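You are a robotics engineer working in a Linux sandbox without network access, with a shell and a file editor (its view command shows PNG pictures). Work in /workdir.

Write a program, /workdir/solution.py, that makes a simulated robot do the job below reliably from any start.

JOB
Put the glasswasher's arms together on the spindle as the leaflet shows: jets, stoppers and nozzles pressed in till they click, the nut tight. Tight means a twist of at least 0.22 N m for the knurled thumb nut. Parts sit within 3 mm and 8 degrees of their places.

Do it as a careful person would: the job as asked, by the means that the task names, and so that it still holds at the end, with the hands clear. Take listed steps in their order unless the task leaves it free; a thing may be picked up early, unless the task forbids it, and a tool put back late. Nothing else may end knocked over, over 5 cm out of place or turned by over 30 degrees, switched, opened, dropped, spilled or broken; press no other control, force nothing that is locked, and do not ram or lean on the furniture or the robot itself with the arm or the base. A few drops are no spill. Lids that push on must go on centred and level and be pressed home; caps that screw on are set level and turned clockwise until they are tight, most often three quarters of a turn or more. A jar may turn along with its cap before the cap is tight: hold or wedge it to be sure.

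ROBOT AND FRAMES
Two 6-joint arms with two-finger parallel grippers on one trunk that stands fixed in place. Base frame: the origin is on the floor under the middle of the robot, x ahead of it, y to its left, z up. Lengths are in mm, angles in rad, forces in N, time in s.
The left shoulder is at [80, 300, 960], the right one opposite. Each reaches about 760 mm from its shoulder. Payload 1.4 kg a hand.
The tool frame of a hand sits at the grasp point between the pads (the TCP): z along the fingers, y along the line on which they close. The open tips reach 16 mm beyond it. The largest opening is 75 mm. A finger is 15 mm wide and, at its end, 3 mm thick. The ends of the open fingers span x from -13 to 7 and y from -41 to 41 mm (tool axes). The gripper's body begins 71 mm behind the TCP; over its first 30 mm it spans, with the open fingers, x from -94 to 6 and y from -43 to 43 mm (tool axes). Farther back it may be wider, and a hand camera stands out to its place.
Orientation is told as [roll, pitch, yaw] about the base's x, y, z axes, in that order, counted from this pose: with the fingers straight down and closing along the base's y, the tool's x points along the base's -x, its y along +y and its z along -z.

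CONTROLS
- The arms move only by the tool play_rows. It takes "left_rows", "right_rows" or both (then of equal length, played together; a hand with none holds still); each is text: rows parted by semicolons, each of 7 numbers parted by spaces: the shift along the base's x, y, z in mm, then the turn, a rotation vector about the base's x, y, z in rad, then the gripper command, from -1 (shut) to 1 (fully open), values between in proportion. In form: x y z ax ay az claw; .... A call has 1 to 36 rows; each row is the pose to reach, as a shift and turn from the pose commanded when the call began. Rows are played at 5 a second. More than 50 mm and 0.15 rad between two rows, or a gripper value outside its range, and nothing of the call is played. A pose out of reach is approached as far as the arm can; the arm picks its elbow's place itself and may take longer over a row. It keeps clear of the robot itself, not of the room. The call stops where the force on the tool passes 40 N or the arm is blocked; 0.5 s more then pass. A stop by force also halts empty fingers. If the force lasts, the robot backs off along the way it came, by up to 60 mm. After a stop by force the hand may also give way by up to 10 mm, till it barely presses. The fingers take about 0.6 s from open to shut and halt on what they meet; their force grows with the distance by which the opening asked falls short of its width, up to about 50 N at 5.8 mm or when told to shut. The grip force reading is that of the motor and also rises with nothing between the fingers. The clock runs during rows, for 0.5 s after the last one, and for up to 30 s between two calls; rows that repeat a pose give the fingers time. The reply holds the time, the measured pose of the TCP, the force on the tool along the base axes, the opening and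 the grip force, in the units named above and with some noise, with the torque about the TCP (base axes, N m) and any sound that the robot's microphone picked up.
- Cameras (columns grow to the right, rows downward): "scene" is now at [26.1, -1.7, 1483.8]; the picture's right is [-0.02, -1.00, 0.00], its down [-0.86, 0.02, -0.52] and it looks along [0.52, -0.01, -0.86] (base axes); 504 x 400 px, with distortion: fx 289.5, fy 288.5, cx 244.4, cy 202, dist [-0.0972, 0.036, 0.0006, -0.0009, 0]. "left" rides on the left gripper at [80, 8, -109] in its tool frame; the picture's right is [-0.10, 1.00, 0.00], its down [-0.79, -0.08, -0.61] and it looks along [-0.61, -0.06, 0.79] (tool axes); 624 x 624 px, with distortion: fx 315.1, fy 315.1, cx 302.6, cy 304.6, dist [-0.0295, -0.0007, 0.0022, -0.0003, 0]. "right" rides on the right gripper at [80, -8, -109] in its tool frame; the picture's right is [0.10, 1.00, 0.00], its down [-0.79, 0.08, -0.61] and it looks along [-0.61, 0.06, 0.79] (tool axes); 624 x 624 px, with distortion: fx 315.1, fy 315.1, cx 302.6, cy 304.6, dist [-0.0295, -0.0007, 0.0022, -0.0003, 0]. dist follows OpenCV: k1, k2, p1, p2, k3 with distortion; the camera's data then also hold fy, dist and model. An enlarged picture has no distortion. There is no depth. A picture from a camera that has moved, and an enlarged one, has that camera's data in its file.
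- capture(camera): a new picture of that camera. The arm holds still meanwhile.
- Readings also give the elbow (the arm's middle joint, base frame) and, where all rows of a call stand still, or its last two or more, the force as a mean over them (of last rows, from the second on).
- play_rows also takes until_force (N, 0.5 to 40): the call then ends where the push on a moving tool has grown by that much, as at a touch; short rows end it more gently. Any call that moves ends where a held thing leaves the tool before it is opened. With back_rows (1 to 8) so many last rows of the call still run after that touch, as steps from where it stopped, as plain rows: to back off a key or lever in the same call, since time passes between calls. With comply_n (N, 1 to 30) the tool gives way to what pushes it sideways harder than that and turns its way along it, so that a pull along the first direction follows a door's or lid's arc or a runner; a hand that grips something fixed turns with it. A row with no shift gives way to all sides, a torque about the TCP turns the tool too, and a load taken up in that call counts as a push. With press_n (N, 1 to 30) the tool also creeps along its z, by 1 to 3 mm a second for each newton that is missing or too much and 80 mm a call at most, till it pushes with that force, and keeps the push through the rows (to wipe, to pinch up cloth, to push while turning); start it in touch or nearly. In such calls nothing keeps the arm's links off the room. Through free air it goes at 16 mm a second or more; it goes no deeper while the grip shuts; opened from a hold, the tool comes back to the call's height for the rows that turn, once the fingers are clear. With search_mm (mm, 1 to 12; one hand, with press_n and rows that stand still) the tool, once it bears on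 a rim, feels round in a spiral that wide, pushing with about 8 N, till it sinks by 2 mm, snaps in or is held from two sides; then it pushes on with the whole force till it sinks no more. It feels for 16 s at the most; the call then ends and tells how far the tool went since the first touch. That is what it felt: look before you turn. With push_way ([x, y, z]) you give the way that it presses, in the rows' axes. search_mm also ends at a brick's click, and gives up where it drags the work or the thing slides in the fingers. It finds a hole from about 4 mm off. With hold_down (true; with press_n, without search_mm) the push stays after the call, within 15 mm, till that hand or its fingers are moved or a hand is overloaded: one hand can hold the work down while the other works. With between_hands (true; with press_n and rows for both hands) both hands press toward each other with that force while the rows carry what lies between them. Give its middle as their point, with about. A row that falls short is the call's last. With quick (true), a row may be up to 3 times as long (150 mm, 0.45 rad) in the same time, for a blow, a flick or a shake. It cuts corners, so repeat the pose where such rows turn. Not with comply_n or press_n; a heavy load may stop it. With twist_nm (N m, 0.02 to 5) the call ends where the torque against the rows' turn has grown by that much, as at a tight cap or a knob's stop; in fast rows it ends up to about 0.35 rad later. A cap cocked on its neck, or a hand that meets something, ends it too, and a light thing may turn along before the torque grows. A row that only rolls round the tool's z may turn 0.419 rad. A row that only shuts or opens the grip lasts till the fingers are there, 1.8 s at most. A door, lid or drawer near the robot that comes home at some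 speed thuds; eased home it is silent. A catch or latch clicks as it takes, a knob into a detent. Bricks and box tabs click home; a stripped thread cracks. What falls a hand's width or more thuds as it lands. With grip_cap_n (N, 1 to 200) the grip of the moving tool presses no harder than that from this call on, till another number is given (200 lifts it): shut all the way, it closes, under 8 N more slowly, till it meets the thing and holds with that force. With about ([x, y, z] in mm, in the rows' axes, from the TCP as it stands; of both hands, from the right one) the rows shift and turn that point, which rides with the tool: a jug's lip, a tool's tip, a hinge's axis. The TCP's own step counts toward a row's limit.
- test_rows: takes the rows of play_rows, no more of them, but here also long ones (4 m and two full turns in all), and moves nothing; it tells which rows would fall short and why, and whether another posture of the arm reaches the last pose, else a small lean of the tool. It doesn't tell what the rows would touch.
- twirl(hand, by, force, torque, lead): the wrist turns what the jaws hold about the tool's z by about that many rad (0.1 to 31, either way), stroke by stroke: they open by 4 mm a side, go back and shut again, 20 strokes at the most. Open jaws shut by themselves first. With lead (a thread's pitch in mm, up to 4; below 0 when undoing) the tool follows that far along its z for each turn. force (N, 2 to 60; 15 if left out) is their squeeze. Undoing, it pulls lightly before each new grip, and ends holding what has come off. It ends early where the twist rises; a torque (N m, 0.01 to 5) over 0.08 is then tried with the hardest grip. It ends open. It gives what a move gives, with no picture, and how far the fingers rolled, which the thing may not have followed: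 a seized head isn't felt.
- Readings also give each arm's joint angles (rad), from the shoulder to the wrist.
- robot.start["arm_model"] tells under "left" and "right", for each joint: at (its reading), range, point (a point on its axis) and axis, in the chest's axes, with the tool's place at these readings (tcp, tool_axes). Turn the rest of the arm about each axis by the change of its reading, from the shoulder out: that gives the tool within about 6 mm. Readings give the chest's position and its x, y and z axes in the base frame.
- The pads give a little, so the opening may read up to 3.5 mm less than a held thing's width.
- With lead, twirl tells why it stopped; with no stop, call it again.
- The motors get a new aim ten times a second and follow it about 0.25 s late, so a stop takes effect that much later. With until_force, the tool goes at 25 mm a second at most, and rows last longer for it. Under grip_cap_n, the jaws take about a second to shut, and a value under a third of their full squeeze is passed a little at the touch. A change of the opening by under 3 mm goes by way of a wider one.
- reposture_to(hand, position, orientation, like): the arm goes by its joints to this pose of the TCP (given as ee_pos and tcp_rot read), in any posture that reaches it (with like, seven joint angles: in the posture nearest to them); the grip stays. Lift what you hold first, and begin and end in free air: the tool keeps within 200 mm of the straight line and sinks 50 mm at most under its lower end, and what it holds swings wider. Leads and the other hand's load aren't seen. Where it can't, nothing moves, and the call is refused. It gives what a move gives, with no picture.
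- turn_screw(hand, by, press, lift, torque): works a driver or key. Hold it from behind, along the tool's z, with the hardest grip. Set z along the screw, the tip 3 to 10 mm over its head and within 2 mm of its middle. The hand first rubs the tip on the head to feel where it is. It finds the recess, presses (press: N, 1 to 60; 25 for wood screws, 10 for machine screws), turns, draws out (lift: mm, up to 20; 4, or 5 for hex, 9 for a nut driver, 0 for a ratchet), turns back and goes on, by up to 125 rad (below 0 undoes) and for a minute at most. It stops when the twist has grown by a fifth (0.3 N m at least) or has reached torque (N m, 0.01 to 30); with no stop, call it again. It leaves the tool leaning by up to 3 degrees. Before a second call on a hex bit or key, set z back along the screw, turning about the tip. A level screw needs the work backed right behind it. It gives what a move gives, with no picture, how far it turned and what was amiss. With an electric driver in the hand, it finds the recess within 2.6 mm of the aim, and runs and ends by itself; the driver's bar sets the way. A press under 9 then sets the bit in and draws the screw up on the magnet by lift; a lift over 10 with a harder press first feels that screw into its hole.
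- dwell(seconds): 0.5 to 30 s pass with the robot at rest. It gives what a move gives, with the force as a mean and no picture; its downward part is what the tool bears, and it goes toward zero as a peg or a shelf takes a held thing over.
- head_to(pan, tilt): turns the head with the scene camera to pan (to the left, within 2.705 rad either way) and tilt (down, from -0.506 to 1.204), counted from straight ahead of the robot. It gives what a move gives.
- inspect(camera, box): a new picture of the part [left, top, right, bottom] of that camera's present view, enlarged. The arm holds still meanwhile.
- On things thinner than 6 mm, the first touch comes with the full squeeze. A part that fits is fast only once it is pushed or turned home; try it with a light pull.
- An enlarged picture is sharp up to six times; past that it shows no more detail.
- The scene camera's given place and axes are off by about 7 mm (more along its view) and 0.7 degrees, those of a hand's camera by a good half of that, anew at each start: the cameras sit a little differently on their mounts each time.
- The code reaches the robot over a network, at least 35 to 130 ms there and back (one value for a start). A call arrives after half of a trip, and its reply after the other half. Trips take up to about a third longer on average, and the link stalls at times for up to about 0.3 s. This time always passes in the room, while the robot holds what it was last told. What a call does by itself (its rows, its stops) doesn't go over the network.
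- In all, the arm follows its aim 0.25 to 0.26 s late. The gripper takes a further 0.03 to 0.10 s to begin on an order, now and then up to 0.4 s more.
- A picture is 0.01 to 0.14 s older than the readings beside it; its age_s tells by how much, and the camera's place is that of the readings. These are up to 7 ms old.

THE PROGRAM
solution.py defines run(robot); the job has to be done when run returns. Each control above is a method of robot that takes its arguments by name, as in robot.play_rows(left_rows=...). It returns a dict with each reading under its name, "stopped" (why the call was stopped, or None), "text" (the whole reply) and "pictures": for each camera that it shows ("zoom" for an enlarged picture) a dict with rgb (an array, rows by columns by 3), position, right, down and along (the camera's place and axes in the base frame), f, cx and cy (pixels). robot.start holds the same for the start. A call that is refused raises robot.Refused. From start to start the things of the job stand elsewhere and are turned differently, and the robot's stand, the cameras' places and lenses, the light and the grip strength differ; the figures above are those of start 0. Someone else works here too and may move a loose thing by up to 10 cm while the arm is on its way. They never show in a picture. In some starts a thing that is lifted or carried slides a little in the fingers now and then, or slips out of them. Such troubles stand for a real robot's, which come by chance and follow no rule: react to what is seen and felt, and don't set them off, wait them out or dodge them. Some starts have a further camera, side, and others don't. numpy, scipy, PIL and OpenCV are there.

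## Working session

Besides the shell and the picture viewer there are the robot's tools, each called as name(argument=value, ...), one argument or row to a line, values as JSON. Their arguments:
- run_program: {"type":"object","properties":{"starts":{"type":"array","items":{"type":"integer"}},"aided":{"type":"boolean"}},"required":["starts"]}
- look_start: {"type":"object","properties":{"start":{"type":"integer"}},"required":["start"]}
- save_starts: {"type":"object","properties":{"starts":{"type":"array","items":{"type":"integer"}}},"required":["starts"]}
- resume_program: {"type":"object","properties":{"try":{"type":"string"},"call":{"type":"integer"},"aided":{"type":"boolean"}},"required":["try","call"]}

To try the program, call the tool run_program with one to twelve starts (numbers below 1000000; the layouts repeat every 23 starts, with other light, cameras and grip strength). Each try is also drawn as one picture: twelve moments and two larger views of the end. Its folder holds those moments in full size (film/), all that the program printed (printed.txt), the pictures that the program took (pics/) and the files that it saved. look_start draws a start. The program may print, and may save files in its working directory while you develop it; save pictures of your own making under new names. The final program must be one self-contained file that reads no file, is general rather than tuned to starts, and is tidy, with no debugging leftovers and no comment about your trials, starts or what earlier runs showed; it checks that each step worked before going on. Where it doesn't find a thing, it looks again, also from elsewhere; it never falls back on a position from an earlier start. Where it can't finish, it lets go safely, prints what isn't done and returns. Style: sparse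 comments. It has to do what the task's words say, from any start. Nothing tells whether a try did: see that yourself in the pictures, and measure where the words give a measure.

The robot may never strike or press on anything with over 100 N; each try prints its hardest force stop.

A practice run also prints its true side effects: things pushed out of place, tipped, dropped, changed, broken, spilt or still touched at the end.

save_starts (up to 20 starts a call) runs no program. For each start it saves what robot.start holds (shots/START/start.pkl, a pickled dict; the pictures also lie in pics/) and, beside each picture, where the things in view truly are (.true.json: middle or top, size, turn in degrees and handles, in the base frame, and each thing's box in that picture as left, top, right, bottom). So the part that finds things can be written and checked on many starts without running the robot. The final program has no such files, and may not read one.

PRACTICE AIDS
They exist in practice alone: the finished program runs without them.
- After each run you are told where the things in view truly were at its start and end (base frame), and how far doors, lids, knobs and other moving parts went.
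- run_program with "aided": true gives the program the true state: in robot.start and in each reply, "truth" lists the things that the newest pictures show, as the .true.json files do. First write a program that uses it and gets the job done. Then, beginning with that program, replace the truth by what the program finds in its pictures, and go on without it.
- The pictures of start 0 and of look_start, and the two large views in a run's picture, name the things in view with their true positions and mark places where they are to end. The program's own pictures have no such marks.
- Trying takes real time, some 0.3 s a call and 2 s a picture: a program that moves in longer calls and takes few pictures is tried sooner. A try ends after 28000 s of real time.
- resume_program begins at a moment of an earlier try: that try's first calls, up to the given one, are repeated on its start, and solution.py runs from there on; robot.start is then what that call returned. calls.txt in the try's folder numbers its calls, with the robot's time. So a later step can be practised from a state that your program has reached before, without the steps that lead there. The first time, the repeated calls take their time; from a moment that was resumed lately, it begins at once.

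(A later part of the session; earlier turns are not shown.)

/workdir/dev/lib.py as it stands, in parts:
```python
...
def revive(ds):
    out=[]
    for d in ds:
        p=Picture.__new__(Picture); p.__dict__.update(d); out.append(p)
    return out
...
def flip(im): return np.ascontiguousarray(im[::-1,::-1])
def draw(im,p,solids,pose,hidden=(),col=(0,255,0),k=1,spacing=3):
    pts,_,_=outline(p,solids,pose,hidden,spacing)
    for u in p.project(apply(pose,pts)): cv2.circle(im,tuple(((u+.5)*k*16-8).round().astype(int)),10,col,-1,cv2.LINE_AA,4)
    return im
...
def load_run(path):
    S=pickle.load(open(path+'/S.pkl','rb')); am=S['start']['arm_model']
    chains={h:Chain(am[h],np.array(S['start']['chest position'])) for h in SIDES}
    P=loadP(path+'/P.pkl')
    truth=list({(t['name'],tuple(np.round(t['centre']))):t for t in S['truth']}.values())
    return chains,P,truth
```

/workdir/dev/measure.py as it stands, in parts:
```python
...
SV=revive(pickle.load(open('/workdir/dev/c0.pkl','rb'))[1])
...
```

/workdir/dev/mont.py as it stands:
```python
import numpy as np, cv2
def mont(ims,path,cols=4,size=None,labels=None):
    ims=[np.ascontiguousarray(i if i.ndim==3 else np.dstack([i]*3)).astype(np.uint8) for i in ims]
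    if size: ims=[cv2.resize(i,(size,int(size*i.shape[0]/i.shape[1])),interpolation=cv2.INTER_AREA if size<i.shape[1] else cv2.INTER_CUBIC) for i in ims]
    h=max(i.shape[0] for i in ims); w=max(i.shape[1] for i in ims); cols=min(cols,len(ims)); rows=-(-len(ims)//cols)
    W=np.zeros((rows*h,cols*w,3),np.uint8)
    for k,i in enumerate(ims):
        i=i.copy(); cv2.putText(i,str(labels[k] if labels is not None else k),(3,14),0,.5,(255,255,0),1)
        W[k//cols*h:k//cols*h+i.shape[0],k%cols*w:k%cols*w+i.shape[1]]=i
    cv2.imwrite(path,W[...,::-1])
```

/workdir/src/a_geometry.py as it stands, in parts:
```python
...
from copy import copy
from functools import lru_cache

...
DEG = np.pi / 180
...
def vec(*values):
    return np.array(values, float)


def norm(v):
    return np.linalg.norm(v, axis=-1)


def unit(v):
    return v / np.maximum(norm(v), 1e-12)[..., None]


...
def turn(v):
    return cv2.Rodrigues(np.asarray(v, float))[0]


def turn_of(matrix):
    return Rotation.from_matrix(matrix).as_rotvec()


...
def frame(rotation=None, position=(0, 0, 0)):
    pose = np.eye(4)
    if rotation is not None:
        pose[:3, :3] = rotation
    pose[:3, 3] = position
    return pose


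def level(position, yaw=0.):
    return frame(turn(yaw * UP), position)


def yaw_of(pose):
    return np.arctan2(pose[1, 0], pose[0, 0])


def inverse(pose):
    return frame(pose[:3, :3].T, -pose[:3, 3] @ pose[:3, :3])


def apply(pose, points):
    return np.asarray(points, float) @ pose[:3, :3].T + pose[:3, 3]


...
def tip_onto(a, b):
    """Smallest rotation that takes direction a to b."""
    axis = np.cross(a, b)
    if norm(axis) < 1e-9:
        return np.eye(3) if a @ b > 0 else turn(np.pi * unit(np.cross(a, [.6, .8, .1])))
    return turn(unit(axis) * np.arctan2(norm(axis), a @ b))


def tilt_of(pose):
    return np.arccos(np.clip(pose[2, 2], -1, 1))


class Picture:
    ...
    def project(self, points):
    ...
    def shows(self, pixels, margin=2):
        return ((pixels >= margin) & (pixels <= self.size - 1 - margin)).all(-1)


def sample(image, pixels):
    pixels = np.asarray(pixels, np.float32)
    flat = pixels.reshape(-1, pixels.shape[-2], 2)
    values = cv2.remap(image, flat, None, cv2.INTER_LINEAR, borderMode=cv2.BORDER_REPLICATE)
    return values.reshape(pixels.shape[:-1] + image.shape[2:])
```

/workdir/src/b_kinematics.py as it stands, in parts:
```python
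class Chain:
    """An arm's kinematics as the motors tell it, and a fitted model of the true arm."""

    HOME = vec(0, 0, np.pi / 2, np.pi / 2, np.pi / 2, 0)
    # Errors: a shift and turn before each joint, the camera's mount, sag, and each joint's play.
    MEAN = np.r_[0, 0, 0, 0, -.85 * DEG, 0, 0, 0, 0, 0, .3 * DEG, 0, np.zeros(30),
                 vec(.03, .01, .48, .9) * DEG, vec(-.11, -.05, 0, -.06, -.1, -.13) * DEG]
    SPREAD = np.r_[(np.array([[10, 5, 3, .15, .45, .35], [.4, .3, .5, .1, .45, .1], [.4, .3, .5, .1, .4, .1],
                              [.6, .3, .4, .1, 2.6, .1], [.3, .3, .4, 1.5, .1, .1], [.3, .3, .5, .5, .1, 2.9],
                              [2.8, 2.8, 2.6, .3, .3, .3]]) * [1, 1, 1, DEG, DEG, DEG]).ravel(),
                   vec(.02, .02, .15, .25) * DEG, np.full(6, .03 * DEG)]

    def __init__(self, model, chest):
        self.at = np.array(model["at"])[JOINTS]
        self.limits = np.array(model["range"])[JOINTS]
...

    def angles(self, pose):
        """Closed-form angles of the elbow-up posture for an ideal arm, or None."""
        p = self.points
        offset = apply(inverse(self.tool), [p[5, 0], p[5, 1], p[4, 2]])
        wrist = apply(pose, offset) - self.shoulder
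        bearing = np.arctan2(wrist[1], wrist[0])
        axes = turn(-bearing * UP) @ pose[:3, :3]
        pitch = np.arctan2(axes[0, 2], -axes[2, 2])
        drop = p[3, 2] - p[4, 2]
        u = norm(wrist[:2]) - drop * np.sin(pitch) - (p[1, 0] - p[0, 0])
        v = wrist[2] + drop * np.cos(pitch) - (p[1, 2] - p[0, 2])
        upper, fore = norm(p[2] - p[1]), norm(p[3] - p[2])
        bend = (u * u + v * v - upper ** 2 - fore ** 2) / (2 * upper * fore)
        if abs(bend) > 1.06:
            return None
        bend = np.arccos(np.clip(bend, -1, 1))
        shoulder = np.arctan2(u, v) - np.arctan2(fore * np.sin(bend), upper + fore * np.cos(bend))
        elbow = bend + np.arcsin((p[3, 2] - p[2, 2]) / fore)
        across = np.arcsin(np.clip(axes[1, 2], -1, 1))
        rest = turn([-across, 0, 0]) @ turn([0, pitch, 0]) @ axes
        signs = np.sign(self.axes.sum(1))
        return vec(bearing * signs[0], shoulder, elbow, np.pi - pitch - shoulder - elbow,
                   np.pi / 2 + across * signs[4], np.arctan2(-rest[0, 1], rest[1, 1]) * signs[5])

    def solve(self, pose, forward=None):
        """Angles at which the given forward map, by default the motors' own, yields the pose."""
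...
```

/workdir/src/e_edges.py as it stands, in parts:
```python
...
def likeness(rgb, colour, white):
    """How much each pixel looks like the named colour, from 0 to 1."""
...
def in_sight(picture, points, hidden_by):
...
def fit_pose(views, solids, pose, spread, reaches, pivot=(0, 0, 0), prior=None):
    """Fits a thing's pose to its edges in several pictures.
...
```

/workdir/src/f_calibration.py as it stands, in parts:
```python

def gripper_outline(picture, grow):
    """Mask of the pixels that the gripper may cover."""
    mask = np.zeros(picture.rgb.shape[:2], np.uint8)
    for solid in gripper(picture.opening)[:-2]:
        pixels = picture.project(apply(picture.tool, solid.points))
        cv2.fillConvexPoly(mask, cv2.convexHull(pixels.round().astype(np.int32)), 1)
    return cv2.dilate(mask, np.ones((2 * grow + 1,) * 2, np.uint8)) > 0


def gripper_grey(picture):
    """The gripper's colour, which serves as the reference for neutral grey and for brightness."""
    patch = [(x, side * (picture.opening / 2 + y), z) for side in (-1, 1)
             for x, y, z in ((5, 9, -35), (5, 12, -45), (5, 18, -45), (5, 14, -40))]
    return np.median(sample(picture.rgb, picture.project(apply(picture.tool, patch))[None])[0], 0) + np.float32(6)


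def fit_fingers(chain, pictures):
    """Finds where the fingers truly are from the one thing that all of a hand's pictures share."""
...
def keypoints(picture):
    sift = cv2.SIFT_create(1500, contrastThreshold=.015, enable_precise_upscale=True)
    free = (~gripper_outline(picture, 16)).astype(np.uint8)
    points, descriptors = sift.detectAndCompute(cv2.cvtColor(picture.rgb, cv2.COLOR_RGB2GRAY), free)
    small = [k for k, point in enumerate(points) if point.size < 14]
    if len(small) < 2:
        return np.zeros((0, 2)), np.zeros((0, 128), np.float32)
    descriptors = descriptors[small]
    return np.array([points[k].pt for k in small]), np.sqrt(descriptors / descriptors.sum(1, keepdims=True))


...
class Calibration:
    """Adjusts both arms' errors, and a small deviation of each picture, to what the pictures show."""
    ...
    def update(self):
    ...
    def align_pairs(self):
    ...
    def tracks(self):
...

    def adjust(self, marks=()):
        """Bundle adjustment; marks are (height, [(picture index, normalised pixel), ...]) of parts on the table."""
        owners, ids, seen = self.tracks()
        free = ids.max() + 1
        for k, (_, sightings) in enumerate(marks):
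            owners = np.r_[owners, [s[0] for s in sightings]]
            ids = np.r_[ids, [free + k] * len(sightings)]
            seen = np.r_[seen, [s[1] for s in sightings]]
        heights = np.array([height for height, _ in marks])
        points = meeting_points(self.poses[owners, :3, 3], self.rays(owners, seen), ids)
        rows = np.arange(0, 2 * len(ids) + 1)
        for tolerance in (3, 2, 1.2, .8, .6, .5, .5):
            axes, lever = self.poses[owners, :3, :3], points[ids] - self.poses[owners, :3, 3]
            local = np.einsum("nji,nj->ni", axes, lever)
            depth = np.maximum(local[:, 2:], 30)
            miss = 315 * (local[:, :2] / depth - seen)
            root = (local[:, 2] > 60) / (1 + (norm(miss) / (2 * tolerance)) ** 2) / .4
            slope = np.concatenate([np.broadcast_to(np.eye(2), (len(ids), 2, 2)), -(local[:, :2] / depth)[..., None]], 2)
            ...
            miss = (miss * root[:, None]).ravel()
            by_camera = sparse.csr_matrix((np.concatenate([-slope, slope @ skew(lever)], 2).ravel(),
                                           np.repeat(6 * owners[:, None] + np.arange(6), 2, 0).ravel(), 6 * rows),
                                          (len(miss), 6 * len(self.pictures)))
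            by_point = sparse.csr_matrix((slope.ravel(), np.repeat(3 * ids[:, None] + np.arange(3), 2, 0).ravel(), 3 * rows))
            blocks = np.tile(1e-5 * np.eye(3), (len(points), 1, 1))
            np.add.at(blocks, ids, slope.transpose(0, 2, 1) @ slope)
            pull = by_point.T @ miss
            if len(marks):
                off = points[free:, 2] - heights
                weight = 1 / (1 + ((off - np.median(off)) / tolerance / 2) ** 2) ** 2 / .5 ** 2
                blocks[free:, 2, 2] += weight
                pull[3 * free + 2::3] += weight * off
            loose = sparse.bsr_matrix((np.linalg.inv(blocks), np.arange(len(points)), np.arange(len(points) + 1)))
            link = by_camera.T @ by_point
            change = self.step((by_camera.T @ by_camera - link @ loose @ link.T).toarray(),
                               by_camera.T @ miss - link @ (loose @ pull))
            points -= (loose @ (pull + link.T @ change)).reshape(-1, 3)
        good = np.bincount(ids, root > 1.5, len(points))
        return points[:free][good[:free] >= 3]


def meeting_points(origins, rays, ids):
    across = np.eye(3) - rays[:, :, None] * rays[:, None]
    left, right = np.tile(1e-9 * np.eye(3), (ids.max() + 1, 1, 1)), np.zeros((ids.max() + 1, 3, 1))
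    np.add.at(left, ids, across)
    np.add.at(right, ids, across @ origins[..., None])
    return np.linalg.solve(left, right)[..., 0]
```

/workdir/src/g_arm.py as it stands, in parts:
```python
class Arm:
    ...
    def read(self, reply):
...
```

```bash
cd /workdir; cat > src/c_shapes.py <<'EOF'


class Solid:
    """A convex piece of a thing, with the circles on it that show as edges."""

    def __init__(self, points, colour, rims=()):
        self.points, self.colour, self.rims = np.asarray(points, float), colour, rims
        self.planes = np.unique(ConvexHull(self.points).equations.round(5), axis=0)
        self.low, self.high = self.points.min(0), self.points.max(0)
        self.centre = (self.low + self.high) / 2
        self.radius = norm(self.points - self.centre).max()
        self.round = False

    def crossing(self, eye, points):
        """Where each ray from the eye enters the solid (1 at the point itself); inf for a miss."""
        rays = points - eye
        entry = np.full(len(points), np.inf)
        reach = rays @ (self.centre - eye)
        near = (norm(self.centre - eye) ** 2 - self.radius ** 2) * (rays * rays).sum(1) < reach * reach
        if near.any():
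            slope = rays[near] @ self.planes[:, :3].T
            t = -(self.planes[:, :3] @ eye + self.planes[:, 3]) / np.where(np.abs(slope) < 1e-9, 1e-9, slope)
            first, last = np.where(slope < 0, t, -np.inf).max(1), np.where(slope >= 0, t, np.inf).min(1)
            entry[near] = np.where((first < last) & (last > 0), first, np.inf)
        return entry

    def distance(self, points):
        """Each point's distance from the box or upright cylinder round the solid; negative inside."""
        off, half = points - self.centre, (self.high - self.low) / 2
        if self.round:
            off, half = np.c_[np.hypot(off[:, 0], off[:, 1]), off[:, 2]], half[1:]
        beyond = np.abs(off) - half
        return norm(np.maximum(beyond, 0)) + np.minimum(beyond.max(1), 0)

    def skin(self, spacing):
        """Points all over the surface."""
        points = []
        for a, b, c in self.points[ConvexHull(self.points).simplices]:
            count = int(max(norm(a - b), norm(b - c), norm(c - a)) / spacing * 1.5) + 1
            u, v = np.array([(i, j) for i in range(count + 1) for j in range(count + 1 - i)]).T / count
            points.append(a + u[:, None] * (b - a) + v[:, None] * (c - a))
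        points = np.vstack(points)
        points = points[np.argsort(-norm(points - self.centre))]
        return points[np.unique(np.floor(points / spacing), axis=0, return_index=True)[1]]


def circle(radius, z, x=0., y=0., count=40):
    angles = np.arange(count) * 2 * np.pi / count
    return np.c_[x + radius * np.cos(angles), y + radius * np.sin(angles), np.full(count, z)]


def lathe(profile, colour, x=0., y=0., rims=()):
    """A solid of revolution from (radius, height) pairs; rims are such pairs too."""
    solid = Solid(np.vstack([circle(r, z, x, y) for r, z in profile]), colour, [(r, z, x, y) for r, z in rims])
    solid.round = True
    return solid


def disc(radius, low, high, colour, x=0., rims=(), bevel=.6):
    profile = [(radius - bevel, low), (radius, low + bevel), (radius, high - bevel), (radius - bevel, high)]
    return lathe(profile, colour, x, rims=rims)


def box(xs, ys, zs, colour):
    return Solid([(x, y, z) for x in xs for y in ys for z in zs], colour)


def bar(corners, low, high, bevel, colour):
    """A prism with bevelled edges; corners outline a quarter of it."""
    levels = [(low, bevel), (low + bevel, 0), (high - bevel, 0), (high, bevel)]
    return Solid([((x - cut) * i, (y - cut) * j, z) for x, y in corners for i in (-1, 1) for j in (-1, 1)
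                  for z, cut in levels], colour)
EOF
cat > src/d_models.py <<'EOF'


@lru_cache(64)
def gripper_at(opening):
    waist = [(6, 0, -10.5), (6, 8.1, -10.5), (-24, 0, -10.5), (-32, 5.5, -10.5)]
    tip = [(6, 0, 16), (6, 2.8, 16.4), (-5.3, 0, 16), (-9, 2.8, 15.5), (-18, 0, 1), *waist]
    blade = [(6, 0, -52), (6, 25, -52), (-50, 0, -52), (-94, 22, -52), (-62, 12, -32), *waist]
    root = [(x, y, z) for x in (-94, 6) for y in (3, 26) for z in (-50, -69)]
    solids = [Solid((np.array(piece) + [0, opening / 2, 0]) * [1, side, 1], "black")
              for piece in (tip, blade, root) for side in (-1, 1)]
    camera = box((-12, 12), (-20, 20), (-12, 12), None).points @ turn([0, 37.7 * DEG, 0]) + [87, 0, -118.5]
    return solids + [box((-94, 7), (-43, 43), (-61, -88), None), box((-94, -70), (-43, 43), (-88, -110), None),
                     lathe([(30, -88), (30, -185)], None, x=-44), box((-20, 85), (-12, 12), (-116, -129), None),
                     Solid(camera, None)]


def gripper(opening):
    """The gripper's pieces in the tool frame: fingertips, blades, roots, body, and last the camera."""
    return gripper_at(round(opening * 5) / 5)


@lru_cache(1)
def gripper_skin():
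    """Points on the shut gripper, the way each moves as it opens, and the berth each is given."""
    pieces = zip(gripper(0), [2.5] * 2 + [7] * 2 + [11] * 7, [-1, 1] * 3 + [0] * 5)
    skins = [(solid.skin(spacing), way) for solid, spacing, way in pieces]
    points = np.vstack([skin for skin, _ in skins])
    ways = np.concatenate([np.full(len(skin), way) for skin, way in skins])
    return points, ways[:, None] * vec(0, .5, 0), np.clip((4 - points[:, 2]) / 15, 0, 4)


class Kind:
    """A kind of thing. Its frame stands on its foot; a long thing lies along x."""

    def __init__(self, name, colour, solids, count=1, waist=None, stem=0., sockets=()):
        self.name, self.colour, self.solids, self.count = name, colour, solids, count
        self.waist, self.stem, self.sockets = waist, stem, sockets  # waist: the heights fit to be gripped
        points = np.vstack([solid.points for solid in solids])
        self.height, self.radius = points[:, 2].max(), norm(points[:, :2]).max()
        self.middle = vec(0, 0, self.height / 2)
        self.round = self.radius < 20

    @cached_property
    def skin(self):
        return np.vstack([solid.skin(4 if self.round else 7) for solid in self.solids])


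def plug(name, colour, count, stem, shoulder, profile):
    peg = lathe([(stem - .7, 0), (stem, .7), (stem, shoulder + .4)], colour)
    body = lathe([(profile[0][0] - .6, shoulder), (profile[0][0], shoulder + .6), *profile], colour)
    return Kind(name, colour, [peg, body], count, (shoulder + .6, profile[0][1]), shoulder)


def wash_arm():
    sockets = [(side * x, 26.) for x in (50, 83, 116, 149) for side in (-1, 1)]
    rings = [disc(*((11.2, 17, z) if abs(x) > 140 else (9.4, 17, z)), "grey", x,
                  [(6.7 if abs(x) > 140 else 4.95, z - 1.4)]) for x, z in sockets]
    return Kind("wash arm", "grey", [bar([(139, 17), (167, 12)], 0, 18, 1.2, "grey"),
                                     disc(22, 0, 22, "grey", rims=[(6.6, 20.5)]), *rings], waist=(1, 17), sockets=sockets)


def rinse_arm():
    sockets = [(side * x, 23.) for x in (60.5, 116) for side in (-1, 1)]
    rings = [disc(7, 15, z, "", x, [(4, z - 1.4)]) for x, z in sockets]
    return Kind("rinse arm", "grey", [bar([(135, 6.7)], 2, 16, 1, ""), disc(17, 0, 18, "", rims=[(6.7, 16.5)]), *rings],
                waist=(3, 15), sockets=sockets)


def stand():
    solids = [bar([(30, 150)], 0, 5, 1.5, "grey"), bar([(115, 30)], 0, 5, 1.5, "grey"), disc(22, 4, 19.5, ""),
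              lathe([(6, 19), (6, 110.5)], ""), lathe([(4.95, 110), (4.95, 129), (4, 130)], "")]
    for order, at, half, seat in (([1, 0, 2], 133, 22.7, 30.5), ([0, 1, 2], 88, 12.75, 85.8)):
        horn = [(half, seat), (half - 4.8, seat), (half - 4.8, seat + 5.5), (half - 1.5, seat + 11), (half, seat + 11)]
        block = [(y, z) for y in (-half, half) for z in (5, seat)]
        for outline in (block, horn, [(-y, z) for y, z in horn]):
            solids += [Solid(np.array([(side * at + x, y, z) for x in (-4.8, 4.8) for y, z in outline])[:, order], "black")
                       for side in (-1, 1)]
    bolts = [lathe([(5, 4), (5, 8)], None, x, y) for x, y in ((55, 0), (-55, 0), (0, 70), (0, -70))]
    return Kind("stand", "grey", solids + bolts)


BLUE = plug("blue jet", "blue", 4, 4.7, 6.6, [(8, 17), (5, 21.1)])
YELLOW = plug("yellow jet", "yellow", 2, 4.7, 6.6, [(8, 17), (5, 21.1)])
NOZZLE = plug("nozzle", "red", 4, 3.65, 6, [(7, 16.2), (3.6, 21)])
STOPPER = plug("stopper", "black", 2, 6.45, 7, [(10.45, 17.2), (9, 18.8)])
BUSH = Kind("bush", "white", [disc(16, 0, 12, "white", rims=[(6.5, 10.6)])], 2, (.6, 11.4))
SLEEVE = Kind("sleeve", "green", [disc(12.5, 0, 30, "green", rims=[(6.5, 28.6)])], 1, (.6, 29.4))
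NUT = Kind("nut", "grey", [disc(17.3, 5, 18, "", rims=[(5.3, 17.5), (17.1, 17.9)], bevel=.2),
                           lathe([(9, 0), (9, 5.2)], None)], 1, (5, 18))
WASH, RINSE, STAND = wash_arm(), rinse_arm(), stand()
RACK = Kind("rack", "white", [box((-80, 80), (-102, 102), (0, 19.7), "white")])
LEAFLET = Kind("leaflet", "white", [box((0, 4), (-215, 215), (0, 350), "white")])
LEAFLET_LEAN = frame(turn([0, 30 * DEG, 0]))
PLATFORM = Kind("platform", None, [box((-300, 175), (-440, 440), (0, 865), None)])
SPINDLE_TOP = 130.
EOF
sed -i 's/^from functools import lru_cache/from functools import cached_property, lru_cache/' src/a_geometry.py
cat > /tmp/a.py <<'EOF'
exec(open('/workdir/dev/measure.py').read())
print(len(gripper_skin()[0]),len(WASH.skin),len(BLUE.skin), gripper(0)[-1].points.round())
ims=[]
for i in(0,5,6,9,19,23):
    p=SV[i]; im=p.rgb.copy(); draw(im,p,LEAFLET.solids,level((693,-64,740),-.01)@LEAFLET_LEAN); draw(im,p,STAND.solids,level((544,-45.6,739.8),.35*DEG),spacing=4); ims.append(flip(im))
mont(ims,'/tmp/m.png',3,520)
EOF
python /tmp/a.py
```

```text
1874 1043 97 [[  85.  -20. -135.]
 [  70.  -20. -116.]
 [  85.   20. -135.]
 [  70.   20. -116.]
 [ 104.  -20. -121.]
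 [  89.  -20. -102.]
 [ 104.   20. -121.]
 [  89.   20. -102.]]
```

View /tmp/m.png

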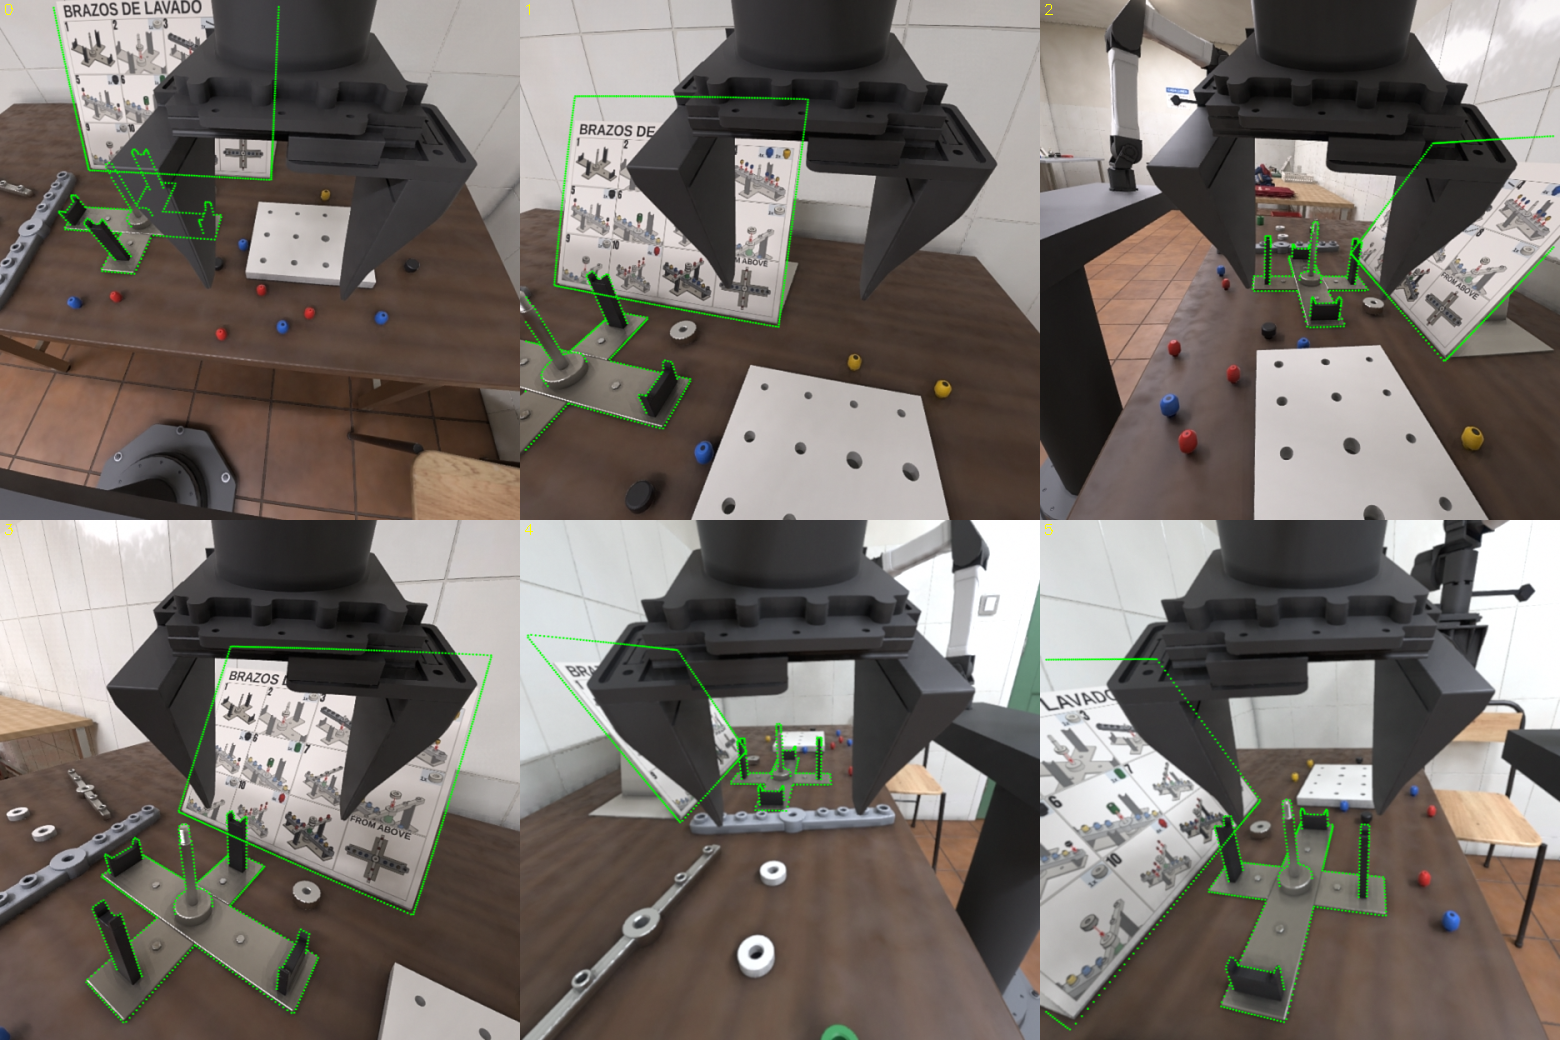

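```bash
cd /workdir; python - <<'EOF'
import re
s=open('src/d_models.py').read()
s=s.replace('box((0, 4), (-215, 215), (0, 350), "white")','box((0, 4), (-212, 212), (0, 300), "white")')
open('src/d_models.py','w').write(s)
s=open('src/f_calibration.py').read()
old=s[s.index('    def adjust(self, marks=()):'):s.index('        points = meeting_points(self.poses[owners')]
s=s.replace(old,'''    def adjust(self):
        """Bundle adjustment."""
        owners, ids, seen = self.tracks()
''')
old=s[s.index('            if len(marks):'):s.index('            loose = sparse.bsr')]
s=s.replace(old,'')
old=s[s.index('        good = np.bincount(ids, root > 1.5'):s.index('\n\ndef meeting_points')]
s=s.replace(old,'')
old=s[s.index('def gripper_outline'):s.index('def gripper_grey')]
s=s.replace(old,'''def covered(picture, things=(), grow=5):
    """Mask of the pixels that the gripper, or one of these (solids, pose) pairs, may cover."""
    mask = np.zeros(picture.rgb.shape[:2], np.uint8)
    for solids, pose in [(gripper(picture.opening)[:-2], picture.tool), *things]:
        for solid in solids:
            points = apply(pose, solid.points)
            points = points[picture.local(points)[:, 2] > 5]
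            if len(points):
                cv2.fillConvexPoly(mask, cv2.convexHull(picture.project(points).round().astype(np.int32)), 1)
    return cv2.dilate(mask, np.ones((2 * grow + 1,) * 2, np.uint8))


''')
s=s.replace('free = (~gripper_outline(picture, 16)).astype(np.uint8)','free = 1 - covered(picture, grow=16)')
open('src/f_calibration.py','w').write(s)
s=open('src/b_kinematics.py').read()
s=s.replace('''vec(-.11, -.05, 0, -.06, -.1, -.13) * DEG]''','''vec(-.17, -.05, -.01, -.05, -.09, -.08) * DEG]''')
s=s.replace('''    def angles(self, pose):''','''    def rebase(self, change):
        """Carries the whole true arm along with a change of the world's frame."""
        pivot = self.points[0]
        self.errors[:3] = apply(change, pivot + self.errors[:3]) - pivot
        self.errors[3:6] = turn_of(change[:3, :3] @ turn(self.errors[3:6]))

    def angles(self, pose):''')
open('src/b_kinematics.py','w').write(s)
EOF
cat > src/h_scene.py <<'EOF'


class Thing:
    def __init__(self, kind, pose):
        self.kind, self.pose = kind, pose
        self.fitted = False

    @property
    def middle(self):
        return apply(self.pose, self.kind.middle)

    @property
    def upright(self):
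        return tilt_of(self.pose) < 25 * DEG

    def distance(self, points, within=30.):
        """Each point's distance from the thing, exact only up to within."""
        local = apply(inverse(self.pose), points)
        result = np.full(len(points), within)
        near = np.flatnonzero((np.abs(local - self.kind.centre) < self.kind.half + within).all(1))
        if len(near):
            local = local[near]
            low, high = local.min(0) - within, local.max(0) + within
            for solid in self.kind.solids:
                if (solid.low < high).all() and (solid.high > low).all():
                    result[near] = np.minimum(result[near], solid.distance(local))
        return result


class Scene:
    """What is known of the things on the table."""

    def __init__(self, things=None):
        self.things = [Thing(PLATFORM, np.eye(4))] if things is None else things

    def of(self, *kinds):
        return [thing for thing in self.things if thing.kind in kinds]

    def without(self, *things):
        return Scene([thing for thing in self.things if thing not in things])

    def plus(self, *things):
        return Scene(self.things + list(things))

    def ground(self, points):
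        """Height of the table, the stand's plates or the rack under each point."""
        height = np.full(points.shape[:-1], TABLE)
        for thing in self.of(STAND, RACK):
            local = apply(inverse(thing.pose), points)[..., :2]
            for solid in thing.kind.solids[:2]:
                height[(np.abs(local) < solid.high[:2]).all(-1)] = TABLE + solid.high[2]
        return height

    def clearance(self, points, berth=0., within=15.):
        """The least distance of these points from the table and the things, less their berth."""
        gaps = np.minimum(points[:, 2] - TABLE, within)
        low, high = points.min(0), points.max(0)
        for thing in self.things:
            centre = apply(thing.pose, thing.kind.centre)
            reach = np.abs(thing.pose[:3, :3]) @ thing.kind.half + within
            if (centre - reach < high).all() and (centre + reach > low).all():
                gaps = np.minimum(gaps, thing.distance(points, within))
        return (gaps - berth).min()

    def views(self, pictures, point, radius, most=6):
        """The nearest pictures that show this place, each with what may stand in the way."""
        views = []
        for picture in sorted(pictures, key=lambda p: norm(p.eye - point)):
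            depth = picture.local(point)[2]
            if depth < 40 or not picture.shows(picture.project(point), 8 - max(radius - 25, 0) * picture.f / depth):
                continue
            hiding = [(gripper(picture.opening)[:-2], picture.tool)]
            ray = np.linspace(picture.eye, point, 60)
            hiding += [(thing.kind.solids, thing.pose) for thing in self.things
                       if thing.distance(ray, radius + 6).min() < radius + 5]
            around = point + vec((0, 0, 4), (.6, 0, 0), (-.6, 0, 0), (0, .6, 0), (0, -.6, 0)) * [radius, radius, 1]
            if in_sight(picture, around, hiding).sum() >= 3:
                views.append((picture, hiding))
            if len(views) == most:
                break
        return views
EOF
python - <<'EOF'
s=open('/workdir/src/d_models.py').read()
s=s.replace('''        self.middle = vec(0, 0, self.height / 2)
''','''        self.centre, self.half = (points.max(0) + points.min(0)) / 2, np.ptp(points, axis=0) / 2
''')
open('/workdir/src/d_models.py','w').write(s)
s=open('/workdir/src/h_scene.py').read()
s=s.replace('self.kind.middle','self.kind.centre')
open('/workdir/src/h_scene.py','w').write(s)
EOF
cat > src/i_finding.py <<'EOF'


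class Overhead:
    """What several pictures agree on, seen from above."""

    CELL = 2.5

    def __init__(self, pictures, low=(240, -780), high=(900, 700)):
        self.pictures = pictures
        self.xs, self.ys = (np.arange(a, b, self.CELL) for a, b in zip(low, high))
        self.grid = np.stack(np.broadcast_arrays(self.xs[:, None], self.ys, TABLE), -1)

    def colours(self, heights, names, hiding=()):
        """For each colour, how much the places at these heights show of it."""
        points = self.grid.copy()
        points[..., 2] = heights
        total, weights = np.zeros((len(names),) + points.shape[:2]), np.full(points.shape[:2], 1e-4)
        for picture in self.pictures:
            pixels = picture.project(points)
            rays = picture.eye - points
            seen = picture.shows(pixels) & (picture.local(points)[..., 2] > 40)
            seen &= sample(covered(picture, hiding, 3), pixels) == 0
            weight = rays[seen][:, 2] / norm(rays[seen]) ** 2
            rgb = sample(picture.rgb, pixels)[seen]
            weights[seen] += weight
            for layer, name in zip(total, names):
                layer[seen] += weight * likeness(rgb, name, picture.white)
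        return dict(zip(names, (total / weights).astype(np.float32)))

    def stencil(self, kind, yaw):
        """Positive on a thing's footprint and negative in a band round it."""
        half = int((kind.radius + 20) / self.CELL)
        inside = np.zeros((2 * half + 1,) * 2, np.uint8)
        solids = [box((0, 45), kind.half[1] * vec(-1, 1), (0, 1), None)] if kind is LEAFLET else kind.solids[:2]
        for solid in solids:
            corners = apply(level((0, 0, 0), yaw), solid.points)[:, 1::-1] / self.CELL + half
            cv2.fillConvexPoly(inside, cv2.convexHull((corners * 8).round().astype(np.int32)), 1, shift=3)
        distance = cv2.distanceTransform(1 - inside, cv2.DIST_L2, 3) * self.CELL
        band = (distance > 4) & (distance < 15)
        if kind is LEAFLET:
            band[half + 12:] = False
        return (inside / inside.sum() - band / band.sum()).astype(np.float32)

    def places(self, kind, layer, count):
        """The likeliest places of a kind of thing, best first, as level poses."""
        span = {STAND: 90, RACK: 90, LEAFLET: 24}.get(kind, 0 if kind.round else 90)
        yaws = np.arange(-span, span + 1, 3) * DEG
        best, best_yaw = np.full(layer.shape, -1., np.float32), np.zeros(layer.shape)
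        for yaw in yaws:
            score = cv2.filter2D(layer, -1, self.stencil(kind, yaw), borderType=cv2.BORDER_CONSTANT)
            best_yaw[score > best] = yaw
            best = np.maximum(best, score)
        peaks = np.argwhere((best == ndimage.maximum_filter(best, 7 if kind.round else 15)) & (best > .12))
        peaks = sorted(map(tuple, peaks), key=lambda cell: -best[cell])[:count]
        return [(level(self.grid[cell], best_yaw[cell]), best[cell]) for cell in peaks]


def slack(kind, pose, shift, height=.7):
    """How far a thing may lie from this pose of rest: shift, then turn."""
    if not kind.round:
        return vec(shift, shift, height, height / 200, height / 200, .05)
    if abs(pose[2, 2]) < .7:
        return vec(shift, shift, height, .04, .04, .3)
    tilt = .08 if pose[2, 3] > TABLE + 9 and pose[2, 2] > 0 else .01
    return vec(shift, shift, height + 10 * tilt, tilt, tilt, .001)


def rests(kind, place, ground):
    """The poses in which a round part may rest at a place, the usual ones first."""
    foot = np.r_[place[:2], ground]
    poses = [level(foot - kind.stem * UP)] if kind.stem and ground > TABLE + 10 else []
    poses.append(level(foot))
    if kind.stem or kind is NUT:
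        poses.append(frame(turn([np.pi, 0, 0]), foot + kind.height * UP))
    if kind.stem or kind is SLEEVE:
        poses += [level(foot + kind.radius * UP, yaw) @ frame(turn([0, np.pi / 2, 0]), [-kind.height / 2, 0, 0])
                  for yaw in np.arange(0, 360 if kind.stem else 180, 36) * DEG]
    return poses


def filling(views, kind, pose):
    """Share of the thing's silhouettes that has its colour."""
    points = apply(pose, kind.centre + .7 * (kind.skin[kind.skin[:, 2] > kind.waist[0]] - kind.centre))
    if kind is NUT:
        points = apply(pose, circle(12, kind.height))
    shares = []
    for picture, hiding in views:
        pixels = picture.project(points)
        keep = picture.shows(pixels) & in_sight(picture, points, hiding)
        if keep.any():
            shares.append(likeness(sample(picture.rgb, pixels[keep][None]), kind.colour, picture.white).mean())
    return np.mean(shares) if shares else 0.


def identify(kind, place, scene, pictures, height=.7):
    """The pose of rest near a place that best fits the pictures, and how well it does."""
    if not kind.round:
        views = scene.views(pictures, apply(place, kind.centre), kind.radius * .7, 8)
        return fit_pose(views, kind.solids, place, slack(kind, place, 8, height), (9, 6, 4, 2, 1.5))[:2]
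    ground = scene.ground(place[None, :3, 3])[0]
    views = scene.views(pictures, np.r_[place[:2, 3], ground + kind.height / 2], kind.radius + 3)
    best = place, 0.
    for count, start in enumerate(rests(kind, place[:3, 3], ground)):
        pose, share, _ = fit_pose(views, kind.solids, start, slack(kind, start, 4, height), (5, 3, 1.5), kind.centre)
        if count == 0:
            colour = filling(views, kind, pose)
            if colour < .3:
                return pose, 0.
        if share > best[1] + (0 if abs(pose[2, 2]) < .7 > abs(best[0][2, 2]) else .03):
            best = pose, share
        if best[1] > .85 and count >= 1:
            break
    return best


def find_things(scene, overhead, kinds, height=.7):
    """Adds to the scene what it lacks of these kinds, as far as the pictures show it."""
    def add(kind, layer):
        missing = kind.count - len(scene.of(kind))
        found = []
        for place, score in overhead.places(kind, layer, missing + 2 + 2 * kind.round):
            if kind is LEAFLET:
                place = place @ LEAFLET_LEAN
            elif any(thing.distance(place[None, :3, 3] + [0, 0, 22 if thing.kind is RACK else 10])[0] < 2
                     for thing in scene.things):
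                continue
            pose, share = identify(kind, place, scene, overhead.pictures, height)
            found.append((share + score / 2, share, Thing(kind, pose)))
            if sum(share > .6 for _, share, _ in found) >= missing:
                break
        for _, share, thing in sorted(found, key=lambda entry: -entry[0]):
            apart = all(norm(thing.middle - other.middle) > 12 for other in scene.things)
            if share > .3 and apart and len(scene.of(kind)) < kind.count:
                thing.share = share
                scene.things.append(thing)

    def hiding(supports):
        return [(thing.kind.solids if supports or thing.kind not in (STAND, RACK) else thing.kind.solids[2:], thing.pose)
                for thing in scene.things]

    lacking = [kind for kind in kinds if len(scene.of(kind)) < kind.count]
    for kind in lacking:
        if not kind.round:
            level_of = {STAND: 5, RACK: 20, LEAFLET: 5}.get(kind, 16)
            add(kind, overhead.colours(TABLE + level_of, [kind.colour], hiding(True))[kind.colour])
    for kind in lacking:
        if kind.round:
            heights = scene.ground(overhead.grid) + (17 if kind is NUT else 11)
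            add(kind, overhead.colours(heights, [kind.colour], hiding(kind in (NUT, BUSH)))[kind.colour])


def levelling(scene):
    """The change of frame that sets the things' feet on a level table."""
    feet = np.array([thing.pose[:3, 3] for thing in scene.things
                     if thing.upright and thing.kind not in (LEAFLET, PLATFORM)])
    ground = np.array([TABLE if not thing.kind.round else scene.ground(thing.pose[None, :3, 3])[0]
                       for thing in scene.things if thing.upright and thing.kind not in (LEAFLET, PLATFORM)])
    centre = feet.mean(0)
    basis, off = np.c_[np.ones(len(feet)), (feet - centre)[:, :2]], feet[:, 2] - ground
    plane = vec(np.median(off), 0, 0)
    for tolerance in (4, 2, 1, 1):
        weights = 4 * (ground < TABLE + 10) / (1 + ((basis @ plane - off) / tolerance) ** 2) ** 2
        plane = np.linalg.solve(basis.T * weights @ basis + np.diag([1e-3, 4e4, 4e4]), basis.T @ (weights * off))
    rotation = tip_onto(unit(vec(-plane[1], -plane[2], 1)), UP)
    return frame(rotation, centre - rotation @ centre - plane[0] * UP)
EOF
cat > dev/t_find.py <<'EOF'
exec(open('/workdir/dev/lib.py').read())
ALL=[STAND,RACK,LEAFLET,WASH,RINSE,BLUE,YELLOW,NOZZLE,SLEEVE,BUSH,NUT,STOPPER]
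NAMES={'plastic wash arm':WASH,'spacer sleeve':SLEEVE,'steel rinse arm':RINSE,'bearing bush':BUSH,'knurled thumb nut':NUT,'yellow wash jet':YELLOW,'blue wash jet':BLUE,'end stopper':STOPPER,'red rinse nozzle':NOZZLE}
def calibrated(path):
    f=path+'/cal.pkl'
    chains,P,truth=load_run(path)
    if not os.path.exists(f):
        S=[p for p in P if p.tag=='survey']
        c=Calibration(chains,S); c.align_pairs(); c.adjust()
        for h in chains:
            own=[p for p in S if p.side==h]; fit_fingers(chains[h],own)
            w=np.median([gripper_grey(p) for p in own],0)
            for p in own: p.white=w; p.tool=p.tool@chains[h].grip
        pickle.dump(({h:c.__dict__ for h,c in chains.items()},[p.__dict__ for p in S]),open(f,'wb'))
    cs,S=pickle.load(open(f,'rb'))
    for h in chains: chains[h].__dict__.update(cs[h])
    return chains,revive(S),truth
if __name__=='__main__':
  for path in sys.argv[1:]:
    chains,S,truth=calibrated(path)
    t=time.process_time(); scene=Scene(); find_things(scene,Overhead(S),ALL,3.); L=levelling(scene)
    print(path,'cpu',round(time.process_time()-t,1),'level',(apply(L,[500,0,740])-[500,0,740]),turn_of(L[:3,:3])/DEG)
    for th in scene.things[1:]:
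        th.pose=L@th.pose
        c=[t for t in truth if NAMES.get(t['name']) is th.kind]; c=min(c,key=lambda t:norm(t['centre']-th.middle)) if c else None
        print(f'{th.kind.name:11s}',th.pose[:3,3].round(1),'yaw',round(yaw_of(th.pose)/DEG,1),'tilt',round(tilt_of(th.pose)/DEG),'share',round(th.share,2),(th.middle-c['centre']).round(1) if c else '',c['tilt'] if c else '')
    print('missing',[(k.name,k.count-len(scene.of(k))) for k in ALL if len(scene.of(k))<k.count])
EOF
python dev/t_find.py runs/018_start0 runs/018_start11 runs/018_start17
```

```text
runs/018_start0 cpu 22.1 level [ 0.   -0.   -0.82] [-0.01 -0.12  0.  ]
stand       [544.  -45.3 740. ] yaw 0.3 tilt 0 share 0.83  
rack        [ 521.8 -363.7  738.1] yaw 0.1 tilt 0 share 0.69  
leaflet     [699.  -64.5 740.5] yaw -1.8 tilt 31 share 0.68  
wash arm    [497.3 152.1 740.1] yaw 8.1 tilt 0 share 0.93 [-2.7  4.1  0.1] 0
rinse arm   [626.4 363.2 739.6] yaw 77.5 tilt 0 share 0.68 [-3.7  5.2  0.1] 0
blue jet    [ 387.3 -470.   740.1] yaw -0.0 tilt 0 share 0.95 [ 1.2  4.  -0.3] 0
blue jet    [362.8 -10.7 740.8] yaw 0.0 tilt 0 share 0.92 [-1.3  3.3  0.4] 0
blue jet    [ 359.7 -331.3  740.1] yaw -0.0 tilt 0 share 0.93 [ 0.7  3.7 -0.4] 0
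blue jet    [ 500.3 -251.7  740. ] yaw 0.0 tilt 0 share 0.95 [ 0.3  4.3 -0.4] 0
yellow jet  [ 622.6 -496.8  762.1] yaw 0.0 tilt 180 share 0.98 [1.6 5.2 0.6] 0
yellow jet  [ 639.8 -392.8  762.7] yaw -0.0 tilt 180 share 0.95 [0.8 5.2 1.2] 0
nozzle      [ 384.6 -368.1  762.1] yaw 0.0 tilt 180 share 0.99 [  44.6 -117.1    0.6] 0
nozzle      [ 415.7 -293.8  739.9] yaw 0.0 tilt 0 share 0.91 [ 75.7 -42.8  -0.6] 0
nozzle      [ 340.5 -247.5  739.9] yaw -0.0 tilt 0 share 0.9 [ 0.5  3.5 -0.6] 0
nozzle      [380.3 -71.3 761.9] yaw 0.0 tilt 180 share 0.88 [-0.7  3.7  0.4] 0
sleeve      [438.3 444.8 739.8] yaw -0.0 tilt 0 share 0.96 [-3.8  4.8 -0.2] 0
bush        [507.6 377.3 740.1] yaw 0.0 tilt 0 share 0.97 [-3.4  5.3  0.1] 0
bush        [509.9 271.7 740.1] yaw 0.0 tilt 0 share 0.96 [-3.1  4.7  0.1] 0
nut         [ 636.8 -152.4  740.5] yaw -0.0 tilt 0 share 0.9 [-0.2  5.6  0.5] 0
stopper     [ 484.  -529.5  738.3] yaw -0.0 tilt 0 share 0.96 [ 2.   4.5 -1.3] 0
stopper     [ 456.1 -214.8  739.7] yaw 0.0 tilt 0 share 0.91 [0.1 4.2 0.1] 0
missing []
runs/018_start11 cpu 25.1 level [-0.01 -0.    1.38] [ 0.07 -0.42  0.  ]
stand       [552.5  -5.1 740. ] yaw -0.5 tilt 0 share 0.82  
rack        [ 524.6 -322.9  739.1] yaw -1.0 tilt 1 share 0.71  
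leaflet     [ 770.7 -129.6  741.8] yaw 2.0 tilt 30 share 0.63  
wash arm    [558.9 233.2 740.3] yaw 5.0 tilt 0 share 0.95 [ 8.9 -4.9  0.3] 0
rinse arm   [555.4 347.2 739.6] yaw 14.3 tilt 1 share 0.84 [10.3 -4.7  0.1] 0
blue jet    [494.1  62.4 740.5] yaw -0.0 tilt 0 share 0.96 [ 8.  -4.6  0.1] 0
blue jet    [ 620.6 -371.6  740. ] yaw -0.0 tilt 0 share 0.96 [ 3.5 -5.6 -0.5] 0
blue jet    [ 656.3 -304.   762.9] yaw -0.0 tilt 180 share 0.97 [ 4.4 -6.   1.3] 0
blue jet    [ 406.9 -469.7  740.2] yaw -0.0 tilt 0 share 0.92 [ 2.8 -3.7 -0.3] 0
yellow jet  [ 400.5 -300.6  740.3] yaw -0.0 tilt 0 share 0.94 [ 4.4 -3.7 -0.1] 0
yellow jet  [ 438.9 -267.2  745.4] yaw -0.0 tilt 0 share 0.41 [ 4.9 -2.2 -7. ] 6
nozzle      [ 580.2 -174.4  762.5] yaw -0.0 tilt 179 share 0.96 [  8.3 -88.4  -4. ] 0
nozzle      [578.2 -91.6 744.9] yaw -0.0 tilt 0 share 0.97 [ 6.2 -5.6 -0.6] 0
nozzle      [ 344.2 -235.2  739.7] yaw -0.0 tilt 0 share 0.92 [ 5.2 -3.3 -0.8] 0
nozzle      [ 354.7 -145.5  740.6] yaw -0.0 tilt 0 share 0.85 [15.6 86.5  0.1] 0
sleeve      [383.3 137.7 740. ] yaw -0.0 tilt 0 share 0.98 [ 8.2 -3.3  0. ] 0
bush        [453.4 463.1 739.8] yaw -0.0 tilt 0 share 0.92 [11.4 -3.9 -0.2] 0
bush        [385.2  14.1 739.9] yaw -0.0 tilt 0 share 0.86 [ 7.2 -3.9 -0.1] 0
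nut         [417.2 -89.3 740.7] yaw -0.0 tilt 1 share 0.85 [ 6.1 -4.3  0.7] 0
stopper     [ 608.2 -492.9  738.5] yaw -0.0 tilt 0 share 0.98 [ 3.1 -5.9 -1.1] 0
stopper     [ 433.4 -150.4  739.1] yaw -0.0 tilt 0 share 0.95 [ 6.3 -4.4 -0.5] 0
missing []
runs/018_start17 cpu 24.7 level [ 0.   -0.    0.81] [-0.1 -0.5  0. ]
stand       [540.1   7.6 739.9] yaw 0.2 tilt 0 share 0.77  
rack        [ 522.3 -299.4  740.5] yaw -1.9 tilt 1 share 0.72  
leaflet     [ 736.7 -101.3  741.8] yaw -9.7 tilt 29 share 0.7  
wash arm    [336.6  73.  740.1] yaw -87.7 tilt 1 share 0.9 [-5.6  7.   0.1] 0
rinse arm   [539.8 315.5 739.2] yaw -15.6 tilt 0 share 0.82 [-7.2  8.5 -0.3] 0
blue jet    [548.7  41.2 745.2] yaw 0.0 tilt 1 share 0.96 [-5.4  7.3 -0.3] 0
blue jet    [ 635.7 -118.1  740.1] yaw 0.0 tilt 1 share 0.96 [-4.4  7.9 -0.4] 0
blue jet    [ 511.1 -173.8  740. ] yaw 0.0 tilt 1 share 0.93 [-4.   7.2 -0.4] 0
blue jet    [ 401.5 -464.3  739.8] yaw 0.0 tilt 1 share 0.93 [-2.5  6.7 -0.6] 0
yellow jet  [ 392.7 -316.1  740. ] yaw 0.0 tilt 0 share 0.96 [-3.4  6.9 -0.5] 0
yellow jet  [392.5 -76.1 764.3] yaw 0.0 tilt 179 share 0.94 [-4.4  6.9  2.7] 0
nozzle      [ 607.2 -451.3  761.9] yaw 0.0 tilt 179 share 0.99 [-2.7  7.7  0.4] 0
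nozzle      [451.5 -66.8 740.2] yaw 0.0 tilt 1 share 0.94 [-4.6  7.2 -0.3] 0
nozzle      [472.2  66.7 740.7] yaw 0.0 tilt 1 share 0.94 [-5.9  7.7  0.2] 0
nozzle      [ 523.  -275.3  752.1] yaw 0.0 tilt 1 share 0.98 [-4.   7.8 -1.4] 0
sleeve      [639.2 146.6 739.5] yaw 0.0 tilt 1 share 0.98 [-5.9  8.7 -0.5] 0
bush        [444.2 454.7 740.4] yaw 0.0 tilt 1 share 0.97 [-8.9  8.7  0.4] 0
bush        [413.4 162.  739.9] yaw 0.0 tilt 0 share 0.91 [-5.7  7.  -0.1] 0
nut         [ 349.7 -400.4  740.2] yaw 0.0 tilt 0 share 0.93 [-3.4  6.6  0.2] 0
stopper     [ 640.9 -288.2  739. ] yaw 0.0 tilt 1 share 0.91 [-3.2  7.8 -0.6] 0
stopper     [ 392.9 -170.2  739.6] yaw 0.0 tilt 1 share 0.9 [-4.1  6.8 -0. ] 0
missing []/workdir/src/e_edges.py:34: RuntimeWarning: invalid value encountered in divide
  return corners[index] + steps * (1 - (ends[index] - along) / lengths[index])[:, None], unit(steps)
```

```bash
cd /workdir; cat > /tmp/a.py <<'EOF'
__name__='x'; exec(open('/workdir/dev/t_find.py').read())
chains,S,truth=calibrated('runs/018_start11')
sc=Scene(); ims=[]
for p,h in sc.views(S,vec(439,-269,763),12,4):
    c=p.project(vec(439,-269,763)).astype(int); c=np.clip(c,60,564)
    ims.append(flip(p.rgb[c[1]-60:c[1]+60,c[0]-60:c[0]+60]))
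for p,h in sc.views(S,vec(524,-323,760),60,4):
    ims.append(flip(draw(p.rgb.copy(),p,RACK.solids,level((524.6,-322.9,738.3),-1*DEG))))
mont(ims,'/tmp/m.png',4,480)
EOF
python /tmp/a.py
```

```text
(no output)
```

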